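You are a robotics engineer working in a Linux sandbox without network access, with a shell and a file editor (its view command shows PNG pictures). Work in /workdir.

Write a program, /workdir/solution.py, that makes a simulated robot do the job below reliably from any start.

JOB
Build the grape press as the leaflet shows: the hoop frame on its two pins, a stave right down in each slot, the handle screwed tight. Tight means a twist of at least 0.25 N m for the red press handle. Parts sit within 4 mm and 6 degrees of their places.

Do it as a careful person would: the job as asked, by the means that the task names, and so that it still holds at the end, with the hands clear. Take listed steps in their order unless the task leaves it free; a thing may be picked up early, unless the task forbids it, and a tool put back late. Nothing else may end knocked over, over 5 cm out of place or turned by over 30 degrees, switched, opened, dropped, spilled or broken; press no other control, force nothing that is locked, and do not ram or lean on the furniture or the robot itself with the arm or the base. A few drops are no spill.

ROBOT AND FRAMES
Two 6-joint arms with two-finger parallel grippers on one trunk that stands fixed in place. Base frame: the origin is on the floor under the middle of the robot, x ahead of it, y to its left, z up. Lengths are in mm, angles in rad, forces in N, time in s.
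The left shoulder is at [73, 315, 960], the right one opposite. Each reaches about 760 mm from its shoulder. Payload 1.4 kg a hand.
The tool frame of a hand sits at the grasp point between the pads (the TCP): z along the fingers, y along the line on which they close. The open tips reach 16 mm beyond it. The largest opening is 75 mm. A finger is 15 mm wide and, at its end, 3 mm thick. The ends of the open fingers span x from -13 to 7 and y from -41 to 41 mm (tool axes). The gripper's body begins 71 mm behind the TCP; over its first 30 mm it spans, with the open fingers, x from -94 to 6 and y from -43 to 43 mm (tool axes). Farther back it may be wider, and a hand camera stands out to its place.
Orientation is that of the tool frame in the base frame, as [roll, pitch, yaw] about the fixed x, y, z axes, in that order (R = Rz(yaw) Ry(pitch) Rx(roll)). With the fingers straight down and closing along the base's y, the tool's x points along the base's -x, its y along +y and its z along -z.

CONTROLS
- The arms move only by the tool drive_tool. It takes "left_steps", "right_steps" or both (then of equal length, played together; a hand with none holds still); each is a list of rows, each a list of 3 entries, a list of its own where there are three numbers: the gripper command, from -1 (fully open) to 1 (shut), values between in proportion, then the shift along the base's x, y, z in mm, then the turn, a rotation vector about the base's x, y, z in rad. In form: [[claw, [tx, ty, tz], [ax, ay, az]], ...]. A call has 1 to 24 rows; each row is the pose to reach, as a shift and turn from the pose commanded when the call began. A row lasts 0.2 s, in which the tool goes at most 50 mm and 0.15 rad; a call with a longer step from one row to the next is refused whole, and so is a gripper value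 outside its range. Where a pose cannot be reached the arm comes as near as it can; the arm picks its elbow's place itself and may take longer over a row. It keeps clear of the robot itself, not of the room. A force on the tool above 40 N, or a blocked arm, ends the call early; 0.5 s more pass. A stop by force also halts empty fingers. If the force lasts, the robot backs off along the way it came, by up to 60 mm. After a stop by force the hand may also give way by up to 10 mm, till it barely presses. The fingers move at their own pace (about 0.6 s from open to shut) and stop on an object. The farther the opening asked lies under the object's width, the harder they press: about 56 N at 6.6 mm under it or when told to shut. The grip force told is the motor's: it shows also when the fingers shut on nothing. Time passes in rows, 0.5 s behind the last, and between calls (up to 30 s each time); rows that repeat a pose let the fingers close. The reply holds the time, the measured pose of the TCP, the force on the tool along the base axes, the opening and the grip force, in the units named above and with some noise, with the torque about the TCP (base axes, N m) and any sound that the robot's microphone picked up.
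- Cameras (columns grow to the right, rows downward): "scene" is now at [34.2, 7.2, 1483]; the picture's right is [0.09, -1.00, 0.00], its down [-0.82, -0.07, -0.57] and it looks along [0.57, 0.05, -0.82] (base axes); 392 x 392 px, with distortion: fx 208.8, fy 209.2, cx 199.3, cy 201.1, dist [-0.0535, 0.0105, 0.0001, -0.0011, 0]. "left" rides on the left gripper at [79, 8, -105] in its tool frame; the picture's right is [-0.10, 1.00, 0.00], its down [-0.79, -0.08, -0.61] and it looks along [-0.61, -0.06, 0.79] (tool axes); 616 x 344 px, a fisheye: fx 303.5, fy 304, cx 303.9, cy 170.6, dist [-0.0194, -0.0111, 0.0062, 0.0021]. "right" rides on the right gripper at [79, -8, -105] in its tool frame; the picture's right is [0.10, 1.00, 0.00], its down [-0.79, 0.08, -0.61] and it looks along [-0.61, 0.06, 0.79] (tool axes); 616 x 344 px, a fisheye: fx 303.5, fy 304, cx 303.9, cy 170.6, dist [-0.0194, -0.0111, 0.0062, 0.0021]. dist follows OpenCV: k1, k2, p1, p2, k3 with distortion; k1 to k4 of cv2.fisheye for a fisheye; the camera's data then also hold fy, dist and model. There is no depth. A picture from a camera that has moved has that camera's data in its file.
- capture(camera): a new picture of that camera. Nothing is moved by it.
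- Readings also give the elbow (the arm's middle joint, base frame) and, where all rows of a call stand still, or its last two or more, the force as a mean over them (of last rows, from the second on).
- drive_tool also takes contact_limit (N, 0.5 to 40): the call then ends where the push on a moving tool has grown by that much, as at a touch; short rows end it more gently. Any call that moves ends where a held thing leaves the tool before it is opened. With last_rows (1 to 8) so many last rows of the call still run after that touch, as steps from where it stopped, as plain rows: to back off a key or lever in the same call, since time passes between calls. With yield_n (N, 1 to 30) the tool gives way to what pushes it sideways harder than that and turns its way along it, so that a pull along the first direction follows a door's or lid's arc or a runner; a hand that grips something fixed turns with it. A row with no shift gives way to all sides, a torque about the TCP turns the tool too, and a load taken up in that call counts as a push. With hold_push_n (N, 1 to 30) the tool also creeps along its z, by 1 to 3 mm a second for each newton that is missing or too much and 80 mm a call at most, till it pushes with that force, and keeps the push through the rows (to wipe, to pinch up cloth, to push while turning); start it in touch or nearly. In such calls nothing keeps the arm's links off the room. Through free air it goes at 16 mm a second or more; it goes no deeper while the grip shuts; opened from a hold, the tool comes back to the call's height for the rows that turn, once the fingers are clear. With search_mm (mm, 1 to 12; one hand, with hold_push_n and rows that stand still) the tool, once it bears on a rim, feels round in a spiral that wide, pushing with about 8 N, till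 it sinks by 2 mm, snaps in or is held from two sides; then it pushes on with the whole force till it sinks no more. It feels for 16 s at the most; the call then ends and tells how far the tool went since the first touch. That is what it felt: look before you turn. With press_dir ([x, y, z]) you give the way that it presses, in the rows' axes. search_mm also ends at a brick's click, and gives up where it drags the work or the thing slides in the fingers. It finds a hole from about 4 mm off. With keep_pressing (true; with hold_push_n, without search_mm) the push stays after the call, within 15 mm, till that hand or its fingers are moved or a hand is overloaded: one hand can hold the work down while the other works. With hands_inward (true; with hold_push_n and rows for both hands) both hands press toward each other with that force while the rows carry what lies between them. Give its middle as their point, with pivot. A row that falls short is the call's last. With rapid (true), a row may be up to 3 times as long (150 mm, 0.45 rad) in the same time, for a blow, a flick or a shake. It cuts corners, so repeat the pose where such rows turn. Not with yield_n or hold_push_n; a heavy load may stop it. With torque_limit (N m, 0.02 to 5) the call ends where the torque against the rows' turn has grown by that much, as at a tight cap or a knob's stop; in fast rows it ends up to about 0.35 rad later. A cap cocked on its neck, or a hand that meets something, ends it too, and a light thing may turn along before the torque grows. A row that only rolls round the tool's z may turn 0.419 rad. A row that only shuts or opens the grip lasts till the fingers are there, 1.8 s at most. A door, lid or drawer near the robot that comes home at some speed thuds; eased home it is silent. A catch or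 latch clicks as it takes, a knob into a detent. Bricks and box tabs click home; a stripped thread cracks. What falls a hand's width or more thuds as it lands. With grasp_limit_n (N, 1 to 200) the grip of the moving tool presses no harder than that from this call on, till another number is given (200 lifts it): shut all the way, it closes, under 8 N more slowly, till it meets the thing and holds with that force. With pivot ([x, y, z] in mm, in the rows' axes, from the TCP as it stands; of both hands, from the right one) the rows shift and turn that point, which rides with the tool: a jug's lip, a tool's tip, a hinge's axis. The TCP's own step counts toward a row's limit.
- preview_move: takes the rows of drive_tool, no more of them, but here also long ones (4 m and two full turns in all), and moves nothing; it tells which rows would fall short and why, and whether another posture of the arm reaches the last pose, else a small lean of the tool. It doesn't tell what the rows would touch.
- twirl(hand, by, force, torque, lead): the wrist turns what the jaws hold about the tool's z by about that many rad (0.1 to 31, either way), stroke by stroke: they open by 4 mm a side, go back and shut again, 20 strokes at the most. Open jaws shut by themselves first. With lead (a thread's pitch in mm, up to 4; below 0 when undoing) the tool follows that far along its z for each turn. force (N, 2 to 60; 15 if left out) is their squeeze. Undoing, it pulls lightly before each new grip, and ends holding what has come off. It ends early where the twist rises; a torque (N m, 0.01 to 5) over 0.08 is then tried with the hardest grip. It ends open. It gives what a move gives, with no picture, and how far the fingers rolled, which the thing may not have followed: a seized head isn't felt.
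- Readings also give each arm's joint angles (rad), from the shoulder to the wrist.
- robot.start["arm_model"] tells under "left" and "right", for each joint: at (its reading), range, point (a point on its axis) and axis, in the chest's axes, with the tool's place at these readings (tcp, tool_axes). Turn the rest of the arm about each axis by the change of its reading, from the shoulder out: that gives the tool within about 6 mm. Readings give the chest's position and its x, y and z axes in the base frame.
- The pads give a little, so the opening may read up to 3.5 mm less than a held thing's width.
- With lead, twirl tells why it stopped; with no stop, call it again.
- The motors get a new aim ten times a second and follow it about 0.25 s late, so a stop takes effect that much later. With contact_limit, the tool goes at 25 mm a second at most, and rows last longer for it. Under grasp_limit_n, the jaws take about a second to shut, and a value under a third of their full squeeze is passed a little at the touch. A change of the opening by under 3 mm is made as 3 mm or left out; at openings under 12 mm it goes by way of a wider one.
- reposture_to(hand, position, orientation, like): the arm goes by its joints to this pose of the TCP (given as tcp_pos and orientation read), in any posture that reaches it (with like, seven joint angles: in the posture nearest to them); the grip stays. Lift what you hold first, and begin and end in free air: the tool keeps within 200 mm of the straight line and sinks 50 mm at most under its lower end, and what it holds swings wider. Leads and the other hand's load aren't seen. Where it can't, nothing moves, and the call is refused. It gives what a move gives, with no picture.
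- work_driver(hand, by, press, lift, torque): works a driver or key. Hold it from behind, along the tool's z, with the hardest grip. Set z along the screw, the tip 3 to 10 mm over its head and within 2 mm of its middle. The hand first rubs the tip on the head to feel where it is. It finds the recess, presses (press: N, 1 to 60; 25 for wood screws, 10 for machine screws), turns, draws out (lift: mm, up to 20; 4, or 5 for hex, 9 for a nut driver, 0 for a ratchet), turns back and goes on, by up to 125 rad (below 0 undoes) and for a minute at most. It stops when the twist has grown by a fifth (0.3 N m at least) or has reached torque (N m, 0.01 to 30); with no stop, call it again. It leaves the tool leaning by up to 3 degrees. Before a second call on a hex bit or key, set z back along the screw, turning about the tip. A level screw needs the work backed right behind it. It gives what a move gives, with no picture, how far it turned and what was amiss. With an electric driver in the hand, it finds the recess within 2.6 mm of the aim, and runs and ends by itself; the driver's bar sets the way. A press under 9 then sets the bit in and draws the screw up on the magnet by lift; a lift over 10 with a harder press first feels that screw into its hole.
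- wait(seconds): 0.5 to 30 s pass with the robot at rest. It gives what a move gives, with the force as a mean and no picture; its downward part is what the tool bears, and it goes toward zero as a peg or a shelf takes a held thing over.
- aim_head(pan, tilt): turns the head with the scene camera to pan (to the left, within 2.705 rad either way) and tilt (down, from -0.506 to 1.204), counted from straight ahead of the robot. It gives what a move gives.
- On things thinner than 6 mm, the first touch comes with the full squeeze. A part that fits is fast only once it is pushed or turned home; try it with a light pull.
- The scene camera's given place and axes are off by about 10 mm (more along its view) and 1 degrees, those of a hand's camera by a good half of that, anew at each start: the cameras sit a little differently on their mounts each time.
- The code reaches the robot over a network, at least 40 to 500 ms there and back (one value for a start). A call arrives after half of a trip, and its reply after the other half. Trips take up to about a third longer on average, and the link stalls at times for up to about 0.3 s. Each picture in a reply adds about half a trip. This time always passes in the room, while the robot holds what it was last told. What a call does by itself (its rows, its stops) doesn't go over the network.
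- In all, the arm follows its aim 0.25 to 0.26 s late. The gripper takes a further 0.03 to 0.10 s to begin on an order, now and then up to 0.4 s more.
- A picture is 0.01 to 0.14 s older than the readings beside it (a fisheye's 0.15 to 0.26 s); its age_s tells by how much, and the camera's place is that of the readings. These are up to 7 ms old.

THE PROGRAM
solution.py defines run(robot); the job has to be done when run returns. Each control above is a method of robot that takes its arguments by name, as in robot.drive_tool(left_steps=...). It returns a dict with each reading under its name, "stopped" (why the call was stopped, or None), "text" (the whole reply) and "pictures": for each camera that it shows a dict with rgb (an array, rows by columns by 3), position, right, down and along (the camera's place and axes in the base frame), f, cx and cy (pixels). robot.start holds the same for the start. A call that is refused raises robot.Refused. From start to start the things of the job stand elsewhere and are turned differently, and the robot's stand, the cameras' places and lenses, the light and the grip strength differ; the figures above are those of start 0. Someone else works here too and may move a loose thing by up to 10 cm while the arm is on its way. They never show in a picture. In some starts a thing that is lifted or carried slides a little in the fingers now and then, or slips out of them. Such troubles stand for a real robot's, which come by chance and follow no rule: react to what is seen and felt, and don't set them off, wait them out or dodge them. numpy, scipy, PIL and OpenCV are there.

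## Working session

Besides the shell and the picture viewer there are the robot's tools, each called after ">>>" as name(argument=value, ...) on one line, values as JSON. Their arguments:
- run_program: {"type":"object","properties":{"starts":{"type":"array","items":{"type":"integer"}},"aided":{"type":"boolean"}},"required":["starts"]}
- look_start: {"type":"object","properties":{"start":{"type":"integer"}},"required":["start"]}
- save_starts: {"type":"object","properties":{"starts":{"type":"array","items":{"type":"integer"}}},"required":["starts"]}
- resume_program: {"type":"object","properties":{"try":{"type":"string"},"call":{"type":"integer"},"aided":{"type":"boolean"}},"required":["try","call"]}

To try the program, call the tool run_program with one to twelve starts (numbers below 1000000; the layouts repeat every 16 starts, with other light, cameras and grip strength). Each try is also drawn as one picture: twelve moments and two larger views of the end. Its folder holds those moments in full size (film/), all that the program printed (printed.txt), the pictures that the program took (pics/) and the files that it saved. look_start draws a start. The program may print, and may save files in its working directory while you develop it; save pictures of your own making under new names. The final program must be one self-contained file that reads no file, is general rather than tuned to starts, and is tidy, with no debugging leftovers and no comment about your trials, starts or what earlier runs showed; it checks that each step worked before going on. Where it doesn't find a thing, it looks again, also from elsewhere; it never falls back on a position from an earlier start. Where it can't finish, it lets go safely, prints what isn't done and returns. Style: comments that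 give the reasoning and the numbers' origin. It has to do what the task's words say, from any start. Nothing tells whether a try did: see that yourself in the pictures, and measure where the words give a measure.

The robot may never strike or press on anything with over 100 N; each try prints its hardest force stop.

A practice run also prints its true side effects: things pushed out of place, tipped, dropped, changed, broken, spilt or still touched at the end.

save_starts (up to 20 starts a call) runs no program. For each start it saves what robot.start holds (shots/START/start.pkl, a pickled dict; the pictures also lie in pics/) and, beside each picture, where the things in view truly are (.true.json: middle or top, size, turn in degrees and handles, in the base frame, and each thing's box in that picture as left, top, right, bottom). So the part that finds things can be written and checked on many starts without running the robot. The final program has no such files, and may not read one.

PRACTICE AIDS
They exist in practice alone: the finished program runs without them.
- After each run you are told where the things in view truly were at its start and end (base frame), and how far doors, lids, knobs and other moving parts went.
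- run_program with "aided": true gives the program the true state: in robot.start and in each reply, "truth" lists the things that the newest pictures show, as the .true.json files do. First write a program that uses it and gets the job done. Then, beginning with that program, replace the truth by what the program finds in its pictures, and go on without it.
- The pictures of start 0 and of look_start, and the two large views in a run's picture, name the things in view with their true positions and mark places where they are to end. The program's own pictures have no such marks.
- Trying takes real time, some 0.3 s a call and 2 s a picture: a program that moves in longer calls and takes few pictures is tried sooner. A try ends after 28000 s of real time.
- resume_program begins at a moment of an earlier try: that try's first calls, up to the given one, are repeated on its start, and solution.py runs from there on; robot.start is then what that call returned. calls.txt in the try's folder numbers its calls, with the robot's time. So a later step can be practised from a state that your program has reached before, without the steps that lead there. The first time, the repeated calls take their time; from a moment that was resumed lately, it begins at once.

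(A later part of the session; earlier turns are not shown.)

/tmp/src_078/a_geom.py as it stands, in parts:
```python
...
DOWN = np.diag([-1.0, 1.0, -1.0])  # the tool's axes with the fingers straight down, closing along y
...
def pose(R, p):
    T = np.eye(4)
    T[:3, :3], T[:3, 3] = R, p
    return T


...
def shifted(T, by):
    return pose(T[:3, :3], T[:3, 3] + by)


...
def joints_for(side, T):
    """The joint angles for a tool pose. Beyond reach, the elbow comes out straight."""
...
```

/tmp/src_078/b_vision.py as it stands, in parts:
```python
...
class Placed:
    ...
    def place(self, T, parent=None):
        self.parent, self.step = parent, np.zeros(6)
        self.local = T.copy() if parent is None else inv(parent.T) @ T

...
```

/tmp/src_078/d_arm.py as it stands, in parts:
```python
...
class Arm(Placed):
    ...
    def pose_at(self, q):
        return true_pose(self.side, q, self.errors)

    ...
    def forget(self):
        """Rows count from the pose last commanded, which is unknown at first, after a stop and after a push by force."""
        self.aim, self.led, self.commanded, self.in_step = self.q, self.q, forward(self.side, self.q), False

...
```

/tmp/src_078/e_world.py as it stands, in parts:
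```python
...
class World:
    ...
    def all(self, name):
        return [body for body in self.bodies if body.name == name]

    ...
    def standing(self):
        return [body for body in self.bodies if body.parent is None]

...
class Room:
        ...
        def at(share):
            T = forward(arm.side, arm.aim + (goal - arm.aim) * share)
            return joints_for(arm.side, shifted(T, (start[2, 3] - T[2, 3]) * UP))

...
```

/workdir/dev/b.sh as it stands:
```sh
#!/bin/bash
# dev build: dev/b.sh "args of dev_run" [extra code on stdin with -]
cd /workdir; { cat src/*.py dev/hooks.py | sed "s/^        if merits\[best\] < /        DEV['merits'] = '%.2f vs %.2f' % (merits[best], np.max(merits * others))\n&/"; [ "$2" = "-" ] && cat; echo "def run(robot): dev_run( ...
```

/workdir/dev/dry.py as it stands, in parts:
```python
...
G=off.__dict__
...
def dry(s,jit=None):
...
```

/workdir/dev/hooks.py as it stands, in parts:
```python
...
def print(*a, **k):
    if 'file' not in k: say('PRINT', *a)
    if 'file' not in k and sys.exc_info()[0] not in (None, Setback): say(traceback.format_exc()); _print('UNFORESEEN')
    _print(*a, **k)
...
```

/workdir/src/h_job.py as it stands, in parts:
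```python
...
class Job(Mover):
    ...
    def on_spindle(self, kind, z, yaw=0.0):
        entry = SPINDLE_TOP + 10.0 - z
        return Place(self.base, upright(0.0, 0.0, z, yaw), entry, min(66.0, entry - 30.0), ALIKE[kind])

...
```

View /workdir/dev/m.png

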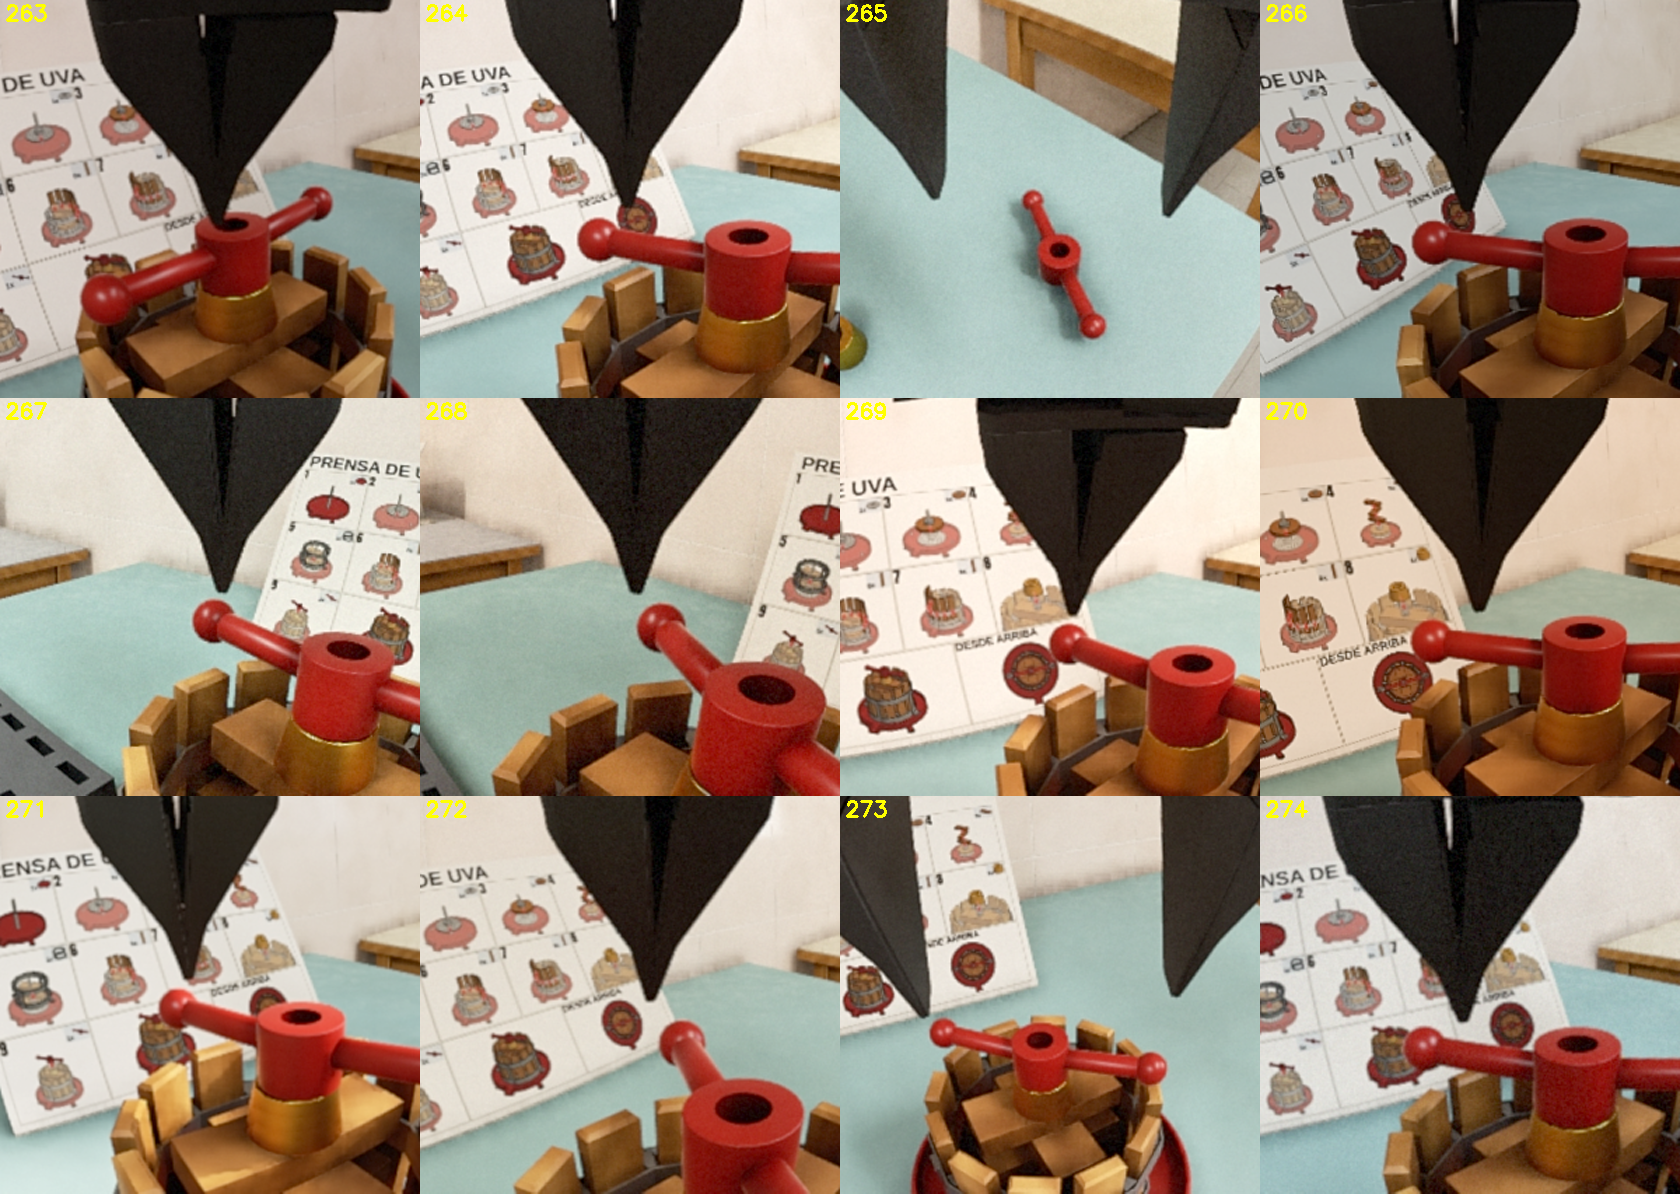

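```bash
cd /workdir && cat dev/dry.py; cat dev/dr.sh dev/sy.sh; ls runs/080_start265/pics | tail -n 30 | tr '\n' ' '; tail -n 25 runs/080_start265/calls.txt | cut -c1-140
```

```text
# dry run: perfect arms, no vision. python dev/dry.py layouts...
import sys; sys.path.insert(0,'/workdir/dev')
import off; from off import *
G=off.__dict__
exec('KEY='+open('/workdir/dev/v.py').read().split('KEY=')[1])
LAY=pickle.load(open('/workdir/dev/lay.pkl','rb'))
def truth(s):
    tr={}
    for f in glob.glob(f'/workdir/shots/{s}/pics/*.true.json'):
        j=json.load(open(f)); j=j if isinstance(j,list) else j.get('things',j)
        for t in j: tr[(t['name'],tuple(np.round(t['centre'][:2])))]=t
    return truth_poses(list(tr.values()))
OUT=[]
def send(self,poses):
    self.commanded=poses[-1]; self.q=self.aim; self.local=self.pose_at(self.q)
    if leeway(self.q)<-0.02: OUT.append('LIMIT%s'%np.round(self.q,2))
    if self.load is None and not (self.claw==1 and self.width==4): self.width=(1-self.claw)*37.5
    self.hand.shape=hand_shape(round(self.width*2)/2)
Arm.send=send; Arm.resync=lambda s:None; Arm.settle=off._settle; Arm.follow=off._follow; G['choose_touch']=off._touch; Arm.slide=off._slide
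def open_to(self,w):
    self.aim_grip(w); self.width=w or (4 if abs(self.width-19)<.1 else G.get('LAST').hold.width)
Arm.open_to=open_to
def cg(*a,**k):
    g=off._choose(*a,**k); G['LAST']=g or G.get('LAST'); return g
G['choose_grip']=cg
World.look=lambda s,arm,*x,**k:((s.sure.update(s.bodies),[setattr(b,"match",1.0) for b in x]),list(s.bodies))
def drive(self,steps,**o):
    self.aim=self.q=self.solve(shifted(self.T,np.array(o['press_dir'])*4*len(steps))); self.local=self.pose_at(self.q)
Arm.drive=drive; Job.crank_angle=off._ca
def wrapm(cls,name,fmt):
    f=getattr(cls,name)
    def g(self,*a,**k):
        r=f(self,*a,**k); t=fmt(self,r,*a)
        if t: OUT.append(t)
        return r
    setattr(cls,name,g)
tl=lambda T:np.degrees(np.arccos(-T[2,2]))
wrapm(Hands,'take',lambda s,g,p,pl:g and '%s%s%.0f/%.2f%s'%(p.kind[:2],g.arm.side[0].upper(),tl(g.G),leeway(g.arm.q),'>T' if pl.parent is None else 'BAD' if g.hold.cost>1 else ''))
wrapm(Hands,'enter',lambda s,r,g,pl,d:'(%.2f)'%leeway(g.arm.q))
wrapm(Hands,'touch',lambda s,r,p,*a:r and '[%s %s t%.0f roll%.0f lw%.2f %s]'%(p.kind,r[0].side[0].upper(),tl(r[0].T),np.degrees(r[0].q[5]),leeway(r[0].q),np.round(r[1][:2])))
Hands.post_watcher=off._pw
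def wf(s,w,arm):
    if not w: return 'NOW'
    d=arm.load.at-apply(w.T,CAMERA); return 'w%.0f/%.1f'%(np.linalg.norm(d),abs(toward(bearing(d))@arm.T[:3,1]))
wrapm(Hands,'post_watcher',wf)
_lo=Hands.lift_off
RNG=[None]
def lo(self,arm,part,gone,td):
    T0=part.T; tip=apply(arm.T,TIPS)-gone; _lo(self,arm,part,gone,td)
    if part.kind=='block':
        x=apply(inv(T0),tip)[0]; e=apply(T0,[x,0,0]); L=abs(x)+864/max(abs(x),1); t=apply(T0,[x-np.sign(x)*L,0,0])
        for _ in range(20): e=e+gone*[1,1,0]/20; t=e+L*unit(t-e)
        part.place(upright(*(e+abs(x)*unit(t-e)),bearing(t-e)))
    if RNG[0] is not None:
        r=RNG[0]; part.place(spun(shifted(part.T,np.r_[r.uniform(-14,14,2),0]),r.uniform(-.2,.2)))
Hands.lift_off=lo
G['misfit']=off._misfit
def dry(s,jit=None):
    class R: start=pickle.load(open(f'/workdir/shots/{s}/start.pkl','rb')); Refused=KeyError
    job=Job(R); w=job.world; P=truth(s)
    rack=[Body(k,SHAPES[k],T) for k,T in P if k=='rack'][0]; w.put(rack,rack.T,None,np.eye(6))
    for k,T in P:
        if k not in('rack','stave'): w.put(Body(k,SHAPES[k],T),T,None,np.eye(6))
    for T in POCKETS: w.put(Body('stave',SHAPES['stave'],T),rack.T@T,rack,np.eye(6))
    b=w.one('base'); job.back=b.at@toward(w.ahead)+20
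    if s in LAY and s!=9:
        job.top=np.concatenate([hull(LAY[s]['table'])]+[x.footprint() for x in w.standing()]); T=[T for k,T in LAY[s]['bodies'] if k=='handle'][0]
    else:
        F=upright(*b.at[:2],0,np.radians(-45) if s==9 else 0); job.top=apply(F,np.c_[rectangle(300,620,85),np.zeros(4)])[:,:2]
        h=Body('handle',SHAPES['handle'],upright(0,0,740)); sp=job.free_places(h)[:,:2]; sp=sp[np.argmin(np.linalg.norm(sp-apply(F,[-120,-400,0])[:2],axis=1))]; T=upright(*sp,740,s)
    w.put(Body('handle',SHAPES['handle'],T),T,None,np.eye(6))
    if jit: jit(job)
    for a in job.arms:
        a.aim=a.q=joints_for(a.side,pose(DOWN,a.axis+[150,0,1050])); a.local=a.pose_at(a.q); a.forget()
    for a in job.arms: job.park(a)
    t=time.time(); OUT.clear()
    for name,step,args in job.steps()[1:]:
        try:
            if name=='handle tight':
                arm,a,ti=job.engage(); job.disengage(arm,ti); OUT.append('crank%s%.0f'%(arm.side[0].upper(),np.degrees(ti)))
            else: step(*args)
            if name=='blocks in line' and os.environ.get('SQ'):
                for k in (1,2):
                    pl=job.on_spindle('block',86.+18*k,k*np.pi/2)._replace(entry=0.); bl=job.placed('block',pl); bl.place(spun(pose_of(pl),.1),b); OUT.append('SQ%d'%k); job.square(bl,pl); bl.place(pose_of(pl),b); OUT.append(';')
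            if name=='base': OUT.append('L%.0f R%.0f |'%tuple(a.distance(b.at) for a in job.arms))
        except Setback as e:
            OUT.append('!!%s: %s!!'%(name,e)); break
    print(s,'%.0fs'%(time.time()-t),' '.join(OUT).replace(' (','('),flush=True)
    return job
if __name__=='__main__':
    for s in sys.argv[1:]:
        RNG[0]=np.random.default_rng(int(s)) if int(s)>15 else None; dry(int(s)%16)
#!/bin/bash
# dev/dr.sh N... : dry runs on two cores, summary only; details in /tmp/d1.txt /tmp/d2.txt
cd /workdir; A=(); B=(); i=0; for s in "$@"; do if ((i++ % 2)); then A+=($s); else B+=($s); fi; done
python dev/dry.py "${A[@]}" > /tmp/d1.txt 2>&1 & python dev/dry.py "${B[@]}" > /tmp/d2.txt 2>&1; wait
cat /tmp/d1.txt /tmp/d2.txt | sort -n | awk '{n=0;w=0;t=0; for(i=1;i<=NF;i++){if($i~/!!|LIMIT|Error/)n++; if($i~/NOW|BAD/)w++; if($i~/>T/)t++}; printf "%s:%s b%d nw%d r%d %s | ", $1,$2,n,w,t,$NF}'; echo
#!/bin/bash
# dev/sy.sh seeds... : made-up layouts on two cores; failures only. details /tmp/sy?.txt
cd /workdir; A=(); B=(); i=0; for s in "$@"; do if ((i++ % 2)); then A+=($s); else B+=($s); fi; done
export OMP_NUM_THREADS=1 OPENBLAS_NUM_THREADS=1
python dev/syn.py "${A[@]}" > /tmp/sy1.txt 2>&1 & python dev/syn.py "${B[@]}" > /tmp/sy2.txt 2>&1; wait
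cat /tmp/sy?.txt | wc -l; grep -h -E '!!' /tmp/sy?.txt | sed -E 's/^seed ([0-9]+) .*!!(.+)!!$/\2: \1/' | sort | awk -F': ' '{k=$1": "$2; a[k]=a[k]" "$NF} END{for(k in a) print k a[k]}' | sort | cut -c1-250
for p in LIMIT BAD NOW; do echo $p $(grep -h $p /tmp/sy?.txt | cut -d' ' -f2); done
154_right.json 154_right.png 158_scene.json 158_scene.png 160_right.json 160_right.png 163_scene.json 163_scene.png 165_right.json 165_right.png 168_scene.json 168_scene.png 170_right.json 170_right.png 173_scene.json 173_scene.png 175_right.json 175_right.png 178_scene.json 178_scene.png 180_right.json 180_right.png 183_scene.json 183_scene.png 185_right.json 185_right.png 188_scene.json 188_scene.png 190_right.json 190_right.png 138 355.1 s capture
139 360.3 s drive_tool
140 360.8 s capture
141 363.1 s drive_tool
142 365.7 s drive_tool
143 366.2 s capture
144 371.4 s drive_tool
145 371.9 s capture
146 374.2 s drive_tool
147 376.8 s drive_tool
148 377.2 s capture
149 382.4 s drive_tool
150 382.8 s capture
151 385.1 s drive_tool
152 387.7 s drive_tool
153 388.2 s capture
154 393.3 s drive_tool
155 393.8 s capture
156 396.1 s drive_tool
157 398.6 s drive_tool
158 399.2 s capture
159 404.4 s drive_tool
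160 404.9 s capture
161 407.1 s drive_tool
162 409.7 s drive_tool
```

View /workdir/runs/080_start265/film.png

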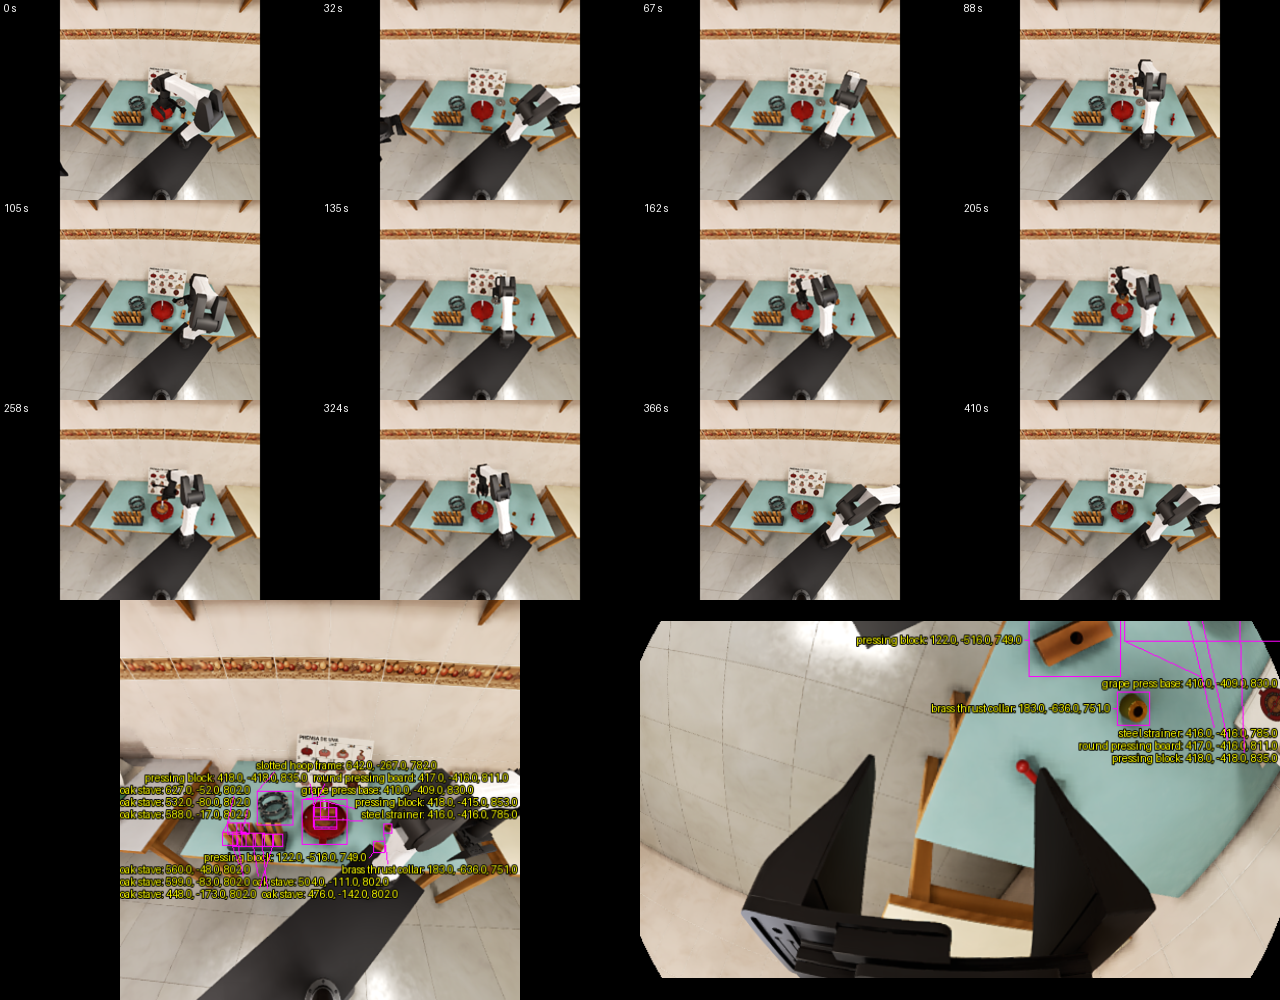

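```bash
cd /workdir && cat > /tmp/t1.py <<'E'
import sys; sys.path.insert(0,'/workdir/dev')
from dry import *
class Stop(Exception): pass
J=[]
def jit(job):
    J.append(job); raise Stop
try: dry(9,jit)
except Stop: pass
job=J[0]; w=job.world
for a in job.arms:
    a.aim=a.q=joints_for(a.side,pose(DOWN,a.axis+[150,0,1050])); a.local=a.pose_at(a.q); a.forget()
bl=min(w.all('block'),key=lambda b:b.at[0]); T0=bl.T
for b in list(w.standing()):
    if b.kind in('block','strainer','board') and b is not bl: w.forget(b)
pl=job.on_spindle('block',122.,0.)
for dy in (-10,-5,0,5,10,15,20,25,30,40):
    row=[]
    for dx in (-15,0,15):
        bl.place(shifted(T0,[dx,dy,0]))
        g=off._choose(w,job.arms,bl,None); g2=off._choose(w,job.arms,bl,pl)
        row.append('%s/%s'%(g and '%.0f x%.0f t%.0f'%(np.degrees(np.arcsin(g.G[0,2])),g.hold.x,np.degrees(g.turn)), bool(g2)))
    print(dy,row)
E
python /tmp/t1.py; grep -n "def hand_spheres" -B32 -A22 src/c_parts.py; cat src/d_arm.py
```

```text
-10 ['10 x0 t0/True', '10 x0 t0/True', '10 x0 t0/True']
-5 ['10 x0 t0/True', '10 x0 t0/True', '10 x0 t0/True']
0 ['10 x0 t0/True', '10 x0 t0/True', '10 x0 t0/True']
5 ['10 x0 t180/True', '18 x0 t0/True', '18 x0 t0/True']
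10 ['0 x0 t180/True', '0 x0 t180/True', '0 x0 t180/True']
15 ['-10 x0 t180/True', '-10 x0 t180/True', '-10 x0 t180/True']
20 ['-18 x0 t180/True', '-18 x0 t180/True', '-18 x0 t180/True']
25 ['None/False', 'None/False', 'None/False']
30 ['None/False', 'None/False', 'None/False']
40 ['None/False', 'None/False', 'None/False']
162-SHAPES.update({'lying stave': SHAPES['stave'].laid(FELLED, (2.5, 8.0), yaws(10, 180)),
163-               'upturned collar': SHAPES['collar'].laid(rot_y(np.pi), (7.0, 19.0)),
164-               'lying collar': SHAPES['collar'].laid(rot_y(np.pi / 2 + 0.2), (12.0, 22.0)),
165-               'upturned handle': SHAPES['handle'].laid(rot_y(np.pi / 2) @ FELLED, (9.7, 12.7), yaws(6, 180)),
166-               'lying handle': SHAPES['handle'].laid(FELLED, (HANDLE_HUB, HANDLE_HUB + 3.0), yaws(6, 180))})
167-
168-# A finger in the tool frame, measured in pictures: at each z, its thickness and the x of its back edge. Its front is at x = 7.
169-FINGER = np.array([[16.0, 2.3, -6.8], [-10.8, 7.1, -25.1], [-35.0, 16.5, -46.0], [-50.0, 22.3, -86.0], [-62.0, 22.3, -91.0]])
170-CAMERA = np.array([79.0, 0.0, -105.0])
171-PINCH = np.array([-1.5, 0.0, 8.0])  # the spot of the pads that takes things: near the tips, for the parts are low
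172-TIPS = np.array([7.0, 0.0, 16.0])  # the corner that is lowest when the fingers lean
173-
174-
175-@functools.cache
176-def hand_shape(width):
177-    shape = Shape('black')
178-    for side in (-1, 1):
179-        inner = side * width / 2
180-        sections = [[[x, inner + side * t, z] for x in (7.0, back) for t in (0.0, thickness)] for z, thickness, back in FINGER]
181-        for a, b in zip(sections, sections[1:]):
182-            shape.solid(a + b)
183-            shape.line(a[1], b[1])
184-        tip = sections[0]
185-        shape.line(tip[0], tip[1])
186-        shape.line(tip[0], tip[2])
187-        shape.line(tip[2], [-41.6, inner, -35.0])
188-    shape.prism(rectangle(52.0, 62.0, -43.0), -100.0, -60.0, edges=False)
189-    shape.prism(rectangle(48.0, 45.0, -44.0), -215.0, -100.0, edges=False)
190-    return shape
191-
192-
193-@functools.cache
194:def hand_spheres(width):
195-    """Rows of x, y, z and radius that wrap the hand, for keeping it clear of things."""
196-    rows = []
197-    for z in np.r_[16.0, np.arange(11.0, -70.0, -7.0)]:
198-        thickness, back = (np.interp(-z, -FINGER[:, 0], FINGER[:, k]) for k in (1, 2))
199-        rows += [[x, side * (width / 2 + t), z, 0.0] for x in np.linspace(7.0, back, int((7.0 - back) / 8.0) + 2)
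200-                 for side in (-1, 1) for t in (0.0, thickness)]
201-    # The gripper's body as the task gives it, and somewhat wider farther back; the camera (a 30 mm cube) on its arm.
202-    for z, half in ((-69.0, 38.0), (-81.0, 40.0), (-93.0, 42.0), (-110.0, 44.0), (-130.0, 40.0)):
203-        rows += [[x, y, z, 8.0] for x in np.linspace(-86.0, -2.0, 9) for y in np.linspace(-half, half, 9)
204-                 if z > -70.0 or x in (-86.0, -2.0) or abs(y) == half]
205-    rows += [[86.0, y, -115.0, 23.0] for y in (-8.0, 8.0)] + [[x, 0.0, -135.0, 18.0] for x in (15.0, 35.0, 55.0)]
206-    return np.array(rows + [[*WRIST, 45.0]])


# ----------------------------------------------------------------------------------------------
# An arm: what its readings mean, and how to move it truly
# ----------------------------------------------------------------------------------------------

STIFFNESS = np.array([80e3, 80e3, 80e3, 10e3, 10e3, 10e3])  # N mm per rad of a joint's lag, from lag against force
# By how much friction holds each joint behind its command, turning backward and forward, as measured at rest.
LAGS = np.array([[-3.0, -13.0, -9.0, -1.0, -5.5, -5.0], [4.0, 11.5, 2.5, 4.5, 4.5, 3.0]]) * 1e-3
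RUN_UP = np.array([10.0, 0.0, 0.0, 0.0, 9.0, 9.0]) * 1e-3  # more than the backlash of the joints that bear no weight
# An arm's errors, sized from comparing its readings with its camera: the six joints' zeros; the sag of three joints;
# two links' lengths and the sideways offset; a step at the tool; a step at the shoulder; and a rest that is local.
REST_ERROR = np.array([0.5, 0.5, 0.5, 2e-3, 2e-3, 2e-3])
ERROR_SIZE = np.r_[0.01, 0.02, 0.02, 0.055, 0.025, 0.035, 0.01, 0.01, 0.01, 3.0, 3.0, 3.0,
                   1.0, 1.0, 3.0, 6e-3, 6e-3, 1e-3, 12.0, 6.0, 7.0, 8e-3, 8e-3, 1e-3, REST_ERROR]
NO_WRENCH = np.zeros(6)


class Setback(Exception):
    """A step did not work; it can be tried again."""


def wrench_of(force, lever=(0.0, 0.0, 0.0)):
    """The wrench of a force that acts lever away from the TCP."""
    return np.r_[force, np.cross(lever, force)]


def true_pose(side, q, errors):
    upper, fore, hand = np.sin(np.cumsum(q[1:4]) - [0.0, FOREARM_BEND, 0.0])
    q = q + errors[:6]
    q[1:4] += errors[6:9] * [0.6 * upper + 0.4 * fore, fore, hand]  # sag grows with the weight's lever
    elbow, wrist, T = links(side, q)
    shoulder = ARM_AXIS[side] + rot_z(q[0]) @ SHOULDER
    T[:3, 3] += errors[9:12] @ [(elbow - shoulder) / UPPER_ARM, (wrist - elbow) / FOREARM, toward(q[0] + np.pi / 2)]
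    T = shifted(T @ moved(np.eye(4), errors[12:18]), -shoulder)
    return moved(shifted(moved(np.eye(4), errors[18:24]) @ T, shoulder), errors[24:])


class Arm(Placed):
    """T is the tool's true pose as far as it is known. Paths are lists of joint angles, one for each row."""

    def __init__(self, robot, side, on_reply):
        self.robot, self.side, self.on_reply = robot, side, on_reply
        self.axis, self.errors = ARM_AXIS[side], np.zeros(len(ERROR_SIZE))
        self.parent, self.step, self.lags, self.turned = None, np.zeros(6), LAGS.copy(), np.zeros(6)
        self.load, self.claw, self.q = None, -1.0, None
        self.hand = Body('hand', hand_shape(OPEN), np.eye(4))
        self.hand.parent = self
        self.read(robot.start)
        self.forget()

    def read(self, reply):
        turn = Rotation.from_euler('xyz', reply[self.side + '_orientation']).as_matrix()
        self.q = joints_for(self.side, pose(turn, reply[self.side + '_tcp_pos']))
        self.posture, self.width = list(reply[self.side + '_joint angles']), reply[self.side + '_grip_width']
        self.local, self.hand.shape = self.pose_at(self.q), hand_shape(round(self.width * 2) / 2)

    def distance(self, points):
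        """From the arm's upright axis."""
        return np.linalg.norm(np.asarray(points)[..., :2] - self.axis[:2], axis=-1)

    def pose_at(self, q):
        return true_pose(self.side, q, self.errors)

    def slopes(self):
        return slopes(lambda errors: true_pose(self.side, self.q, errors), self.errors)

    def correct(self, change):
        self.errors = self.errors + change
        self.local = self.pose_at(self.q)

    def solve(self, T, rounds=3):
        """The joint readings at which the tool truly has the pose T."""
        told = T
        for _ in range(rounds):
            q = joints_for(self.side, told)
            told = T @ inv(self.pose_at(q)) @ forward(self.side, q)
        return joints_for(self.side, told)

    def forget(self):
        """Rows count from the pose last commanded, which is unknown at first, after a stop and after a push by force."""
        self.aim, self.led, self.commanded, self.in_step = self.q, self.q, forward(self.side, self.q), False

    def resync(self):
        """Makes the commanded pose known again, if need be: it becomes the present one, which also ends any push."""
        if not self.in_step:
            self.forget()
            turn = Rotation.from_matrix(self.commanded[:3, :3]).as_euler('xyz')
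            with contextlib.suppress(self.robot.Refused):
                self.on_reply(self.robot.reposture_to(hand=self.side, position=self.commanded[:3, 3].tolist(),
                                                      orientation=turn.tolist(), like=self.posture))
                self.in_step = True

    def drive(self, steps, **options):
        """Plays rows of shift and turn with the present grip."""
        rows = [[self.claw, step[:3].tolist(), step[3:].tolist()] for step in steps]
        try:
            reply = self.robot.drive_tool(**{self.side + '_steps': rows}, **options)
        except self.robot.Refused as refusal:
            raise Setback(f'a move of the {self.side} arm was refused: {refusal}') from refusal
        self.on_reply(reply)
        # A row that falls short also ends the call; only the text tells of that.
        trouble = reply['stopped'] or next((line for line in reply['text'].splitlines() if 'out of reach' in line), None)
        if trouble or options:
            self.forget()
        if trouble:
            raise Setback(trouble)

    def send(self, poses):
        """Plays commanded poses, with more rows between them where a step would be too long."""
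        rows, last = [], self.commanded
        for T in poses:
            step = step_between(last, T)
            n = int(max(np.linalg.norm(step[:3]) / 48.0, np.linalg.norm(step[3:]) / 0.145)) + 1
            rows += [moved(last, step * (k + 1) / n) for k in range(n)]
            last = T
        for part in np.array_split(np.array(rows), (len(rows) + 23) // 24):
            self.drive([step_between(self.commanded, T) for T in part])
            self.commanded = part[-1]

    def lead(self, q, wrench):
        """How far the joints' commands must lead for the tool to exert the wrench and bear its load."""
        if self.load is not None:
            lever = self.pose_at(q)[:3, :3] @ apply(self.load.local, self.load.shape.box.mean(0))
            wrench = wrench + wrench_of(WEIGHTS[self.load.name] * UP, lever)
        return slopes(lambda angles: forward(self.side, angles), q).T @ wrench / STIFFNESS if wrench.any() else 0.0

    def follow(self, path, wrench=NO_WRENCH, hold=1):
        """Goes along the path, each joint led by its lag. The wrench may be one for each row."""
        poses = []
        for q, exerted in zip(path, np.broadcast_to(wrench, (len(path), 6))):
            led = q + self.lead(q, exerted)
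            change, self.aim, self.led = led - self.led, q, led
            back = (change * self.turned < 0.0) & (np.abs(change) > 6e-4)
            self.turned = np.where(back, change, self.turned + np.copysign(change, self.turned))  # since it last reversed
            lag = np.where(self.turned < 0.0, *self.lags)
            lag[1] *= 0.1 + 0.9 * self.distance(forward(self.side, q)[:3, 3]) / 480.0  # grows with the load
            poses.append(forward(self.side, np.clip(led + lag, LOWEST - RESERVE, HIGHEST + RESERVE)))
        self.send(poses + poses[-1:] * hold)

    def learn_lags(self):
        """To be called at rest in free air. The joints stick and slip, so one miss counts only in part."""
        ran = np.abs(self.turned) > np.where(RUN_UP > 0.0, 0.005, 0.05)
        miss = self.aim - self.q
        miss[1:4] -= miss[2] * np.array([-0.5, 1.0, -0.5])  # noise in the readings, where it hardly moves the tool
        self.lags[(self.turned >= 0.0).astype(int), np.arange(6)] += 0.25 * ran * np.clip(miss, -0.006, 0.006)
        self.lags = np.clip(self.lags, LAGS - 0.005, LAGS + 0.005)

    def insist(self, most=3.0):
        """Brings the tool to the height aimed at, against a sticking shoulder or with up to most N on what is under it."""
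        force, give = 0.0, np.sum(slopes(lambda q: forward(self.side, q), self.aim)[2] ** 2 / STIFFNESS)  # mm a newton
        while abs(self.shortfall()[2]) > 1.8 and abs(force) < most:
            force += np.sign(force or self.shortfall()[2]) * np.clip(abs(self.shortfall()[2]) / give, 0.6, most - abs(force) + 0.01)
            self.follow([self.aim], wrench_of(force * UP), hold=0)
            if force * self.shortfall()[2] < 0.0:
                break

    def shortfall(self):
        return self.pose_at(self.aim)[:3, 3] - self.at

    def line(self, T, pace):
        """The path straight from the pose aimed at to T, at up to pace mm a row."""
        start = self.pose_at(self.aim)
        step = step_between(start, T)
        n = int(max(np.linalg.norm(step[:3]), 300.0 * np.linalg.norm(step[3:])) / pace) + 1
        return [self.solve(moved(start, step * (k + 1) / n)) for k in range(n)]

    def slide(self, by, pace=12.0, insist=0.0):
        """Shifts the tool straight; returns by how much it falls short, as a vector."""
        self.follow(self.line(shifted(self.pose_at(self.aim), by), pace))
        self.insist(insist)
        return self.shortfall()

    def swing(self, point, turn):
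        """Turns the tool about the upright through the point."""
        about = upright(*point)
        self.follow(self.line(spun(about, turn) @ inv(about) @ self.pose_at(self.aim), 7.0))

    def wiggle(self, point):
        """Swings to and fro till what has jammed under the tool sinks."""
        for turn in (0.045, -0.09, 0.045):
            if self.shortfall()[2] < -8.0:
                self.swing(point, turn)
        return self.shortfall()

    def settle(self, T, path=(), rounds=5):
        """Comes to rest at T in free air, ready to go straight down from there.

        The three sideways joints always come from the same side, so their backlash repeats. Sinking leaves
        them as they are, so the run-up is repeated till they stand right."""
        q = self.solve(T)
        for tries in range(rounds):
            if tries == 3:  # a miss that lasts may lie in the commanded pose
                self.in_step = False
                self.resync()
            self.follow([*path] + [q - share * RUN_UP for share in (1.0, 1.0, 0.6, 0.3, 0.0)])
            if np.linalg.norm((T[:3, 3] - self.at) / [12.0, 12.0, 30.0]) > 1.0:  # more than friction and sag explain
                self.in_step = False
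                raise Setback(f'the {self.side} arm did not get to its place')
            self.learn_lags()
            path, miss = (), step_between(self.pose_at(np.where(RUN_UP > 0.0, self.q, q)), T)
            if np.linalg.norm(miss[:3]) < 0.8 and np.linalg.norm(miss[3:]) < 0.006:
                break
        if self.shortfall()[2] > 3.0:
            self.insist()

    def rise(self, height):
        """Goes straight up by the height, or as far as the joints allow."""
        path = self.line(shifted(self.pose_at(self.aim), height * UP), 15.0)
        self.follow([self.aim, *itertools.takewhile(lambda q: leeway(q) > min(leeway(self.aim) - 0.01, 0.02), path)])

    def aim_grip(self, width):
        """Sets the opening for the rows to come; 0 holds with the full force."""
        self.claw = float(np.clip(1.0 - 2.0 * width / OPEN, -1.0, 1.0))

    def open_to(self, width):
        self.aim_grip(width)
        self.send([self.commanded] * 2)
```

```bash
cd /workdir && dev/b.sh "last=6"
```

```text
(no output)
```

>>> run_program(starts=[265])

```text
start 265: the program ran to its end; ended at 391 s after 154 calls; force stops 0; side effects: none; picture: runs/081_start265/film.png
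truly, at the start (base frame, mm): grape press base middle [410.0, -409.0, 830.0], turned -135.0 degrees; steel strainer middle [376.0, -653.0, 751.0], turned 42.0 degrees; round pressing board middle [282.0, -785.0, 755.0], turned 148.0 degrees; pressing block middle [253.0, -551.0, 749.0], turned 120.0 degrees; pressing block middle [122.0, -516.0, 749.0], turned 8.0 degrees; pressing block middle [253.0, -324.0, 749.0], turned -141.0 degrees; brass thrust collar middle [183.0, -636.0, 751.0], turned -36.0 degrees; slotted hoop frame middle [642.0, -267.0, 782.0], turned -152.0 degrees; oak stave middle [588.0, -17.0, 802.0], turned -132.0 degrees; oak stave middle [560.0, -48.0, 802.0], turned -132.0 degrees; oak stave middle [532.0, -80.0, 802.0], turned -132.0 degrees; oak stave middle [504.0, -111.0, 802.0], turned -132.0 degrees; oak stave middle [476.0, -142.0, 802.0], turned -132.0 degrees; oak stave middle [448.0, -173.0, 802.0], turned -132.0 degrees; oak stave middle [627.0, -52.0, 802.0], turned -132.0 degrees; oak stave middle [599.0, -83.0, 802.0], turned -132.0 degrees
truly, at the end (base frame, mm): grape press base middle [410.0, -409.0, 830.0], turned -135.0 degrees; steel strainer middle [416.0, -416.0, 785.0], turned 65.0 degrees; round pressing board middle [417.0, -416.0, 811.0], turned -171.0 degrees; pressing block middle [419.0, -417.0, 853.0], turned 135.0 degrees; pressing block middle [417.0, -416.0, 871.0], turned 46.0 degrees; pressing block middle [417.0, -418.0, 835.0], turned 45.0 degrees; brass thrust collar middle [183.0, -636.0, 751.0], turned -36.0 degrees; slotted hoop frame middle [642.0, -267.0, 782.0], turned -152.0 degrees; oak stave middle [588.0, -17.0, 802.0], turned -132.0 degrees; oak stave middle [560.0, -48.0, 802.0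], turned -132.0 degrees; oak stave middle [532.0, -80.0, 802.0], turned -132.0 degrees; oak stave middle [504.0, -111.0, 802.0], turned -132.0 degrees; oak stave middle [476.0, -142.0, 802.0], turned -132.0 degrees; oak stave middle [448.0, -173.0, 802.0], turned -132.0 degrees; oak stave middle [627.0, -52.0, 802.0], turned -132.0 degrees; oak stave middle [599.0, -83.0, 802.0], turned -132.0 degrees
```

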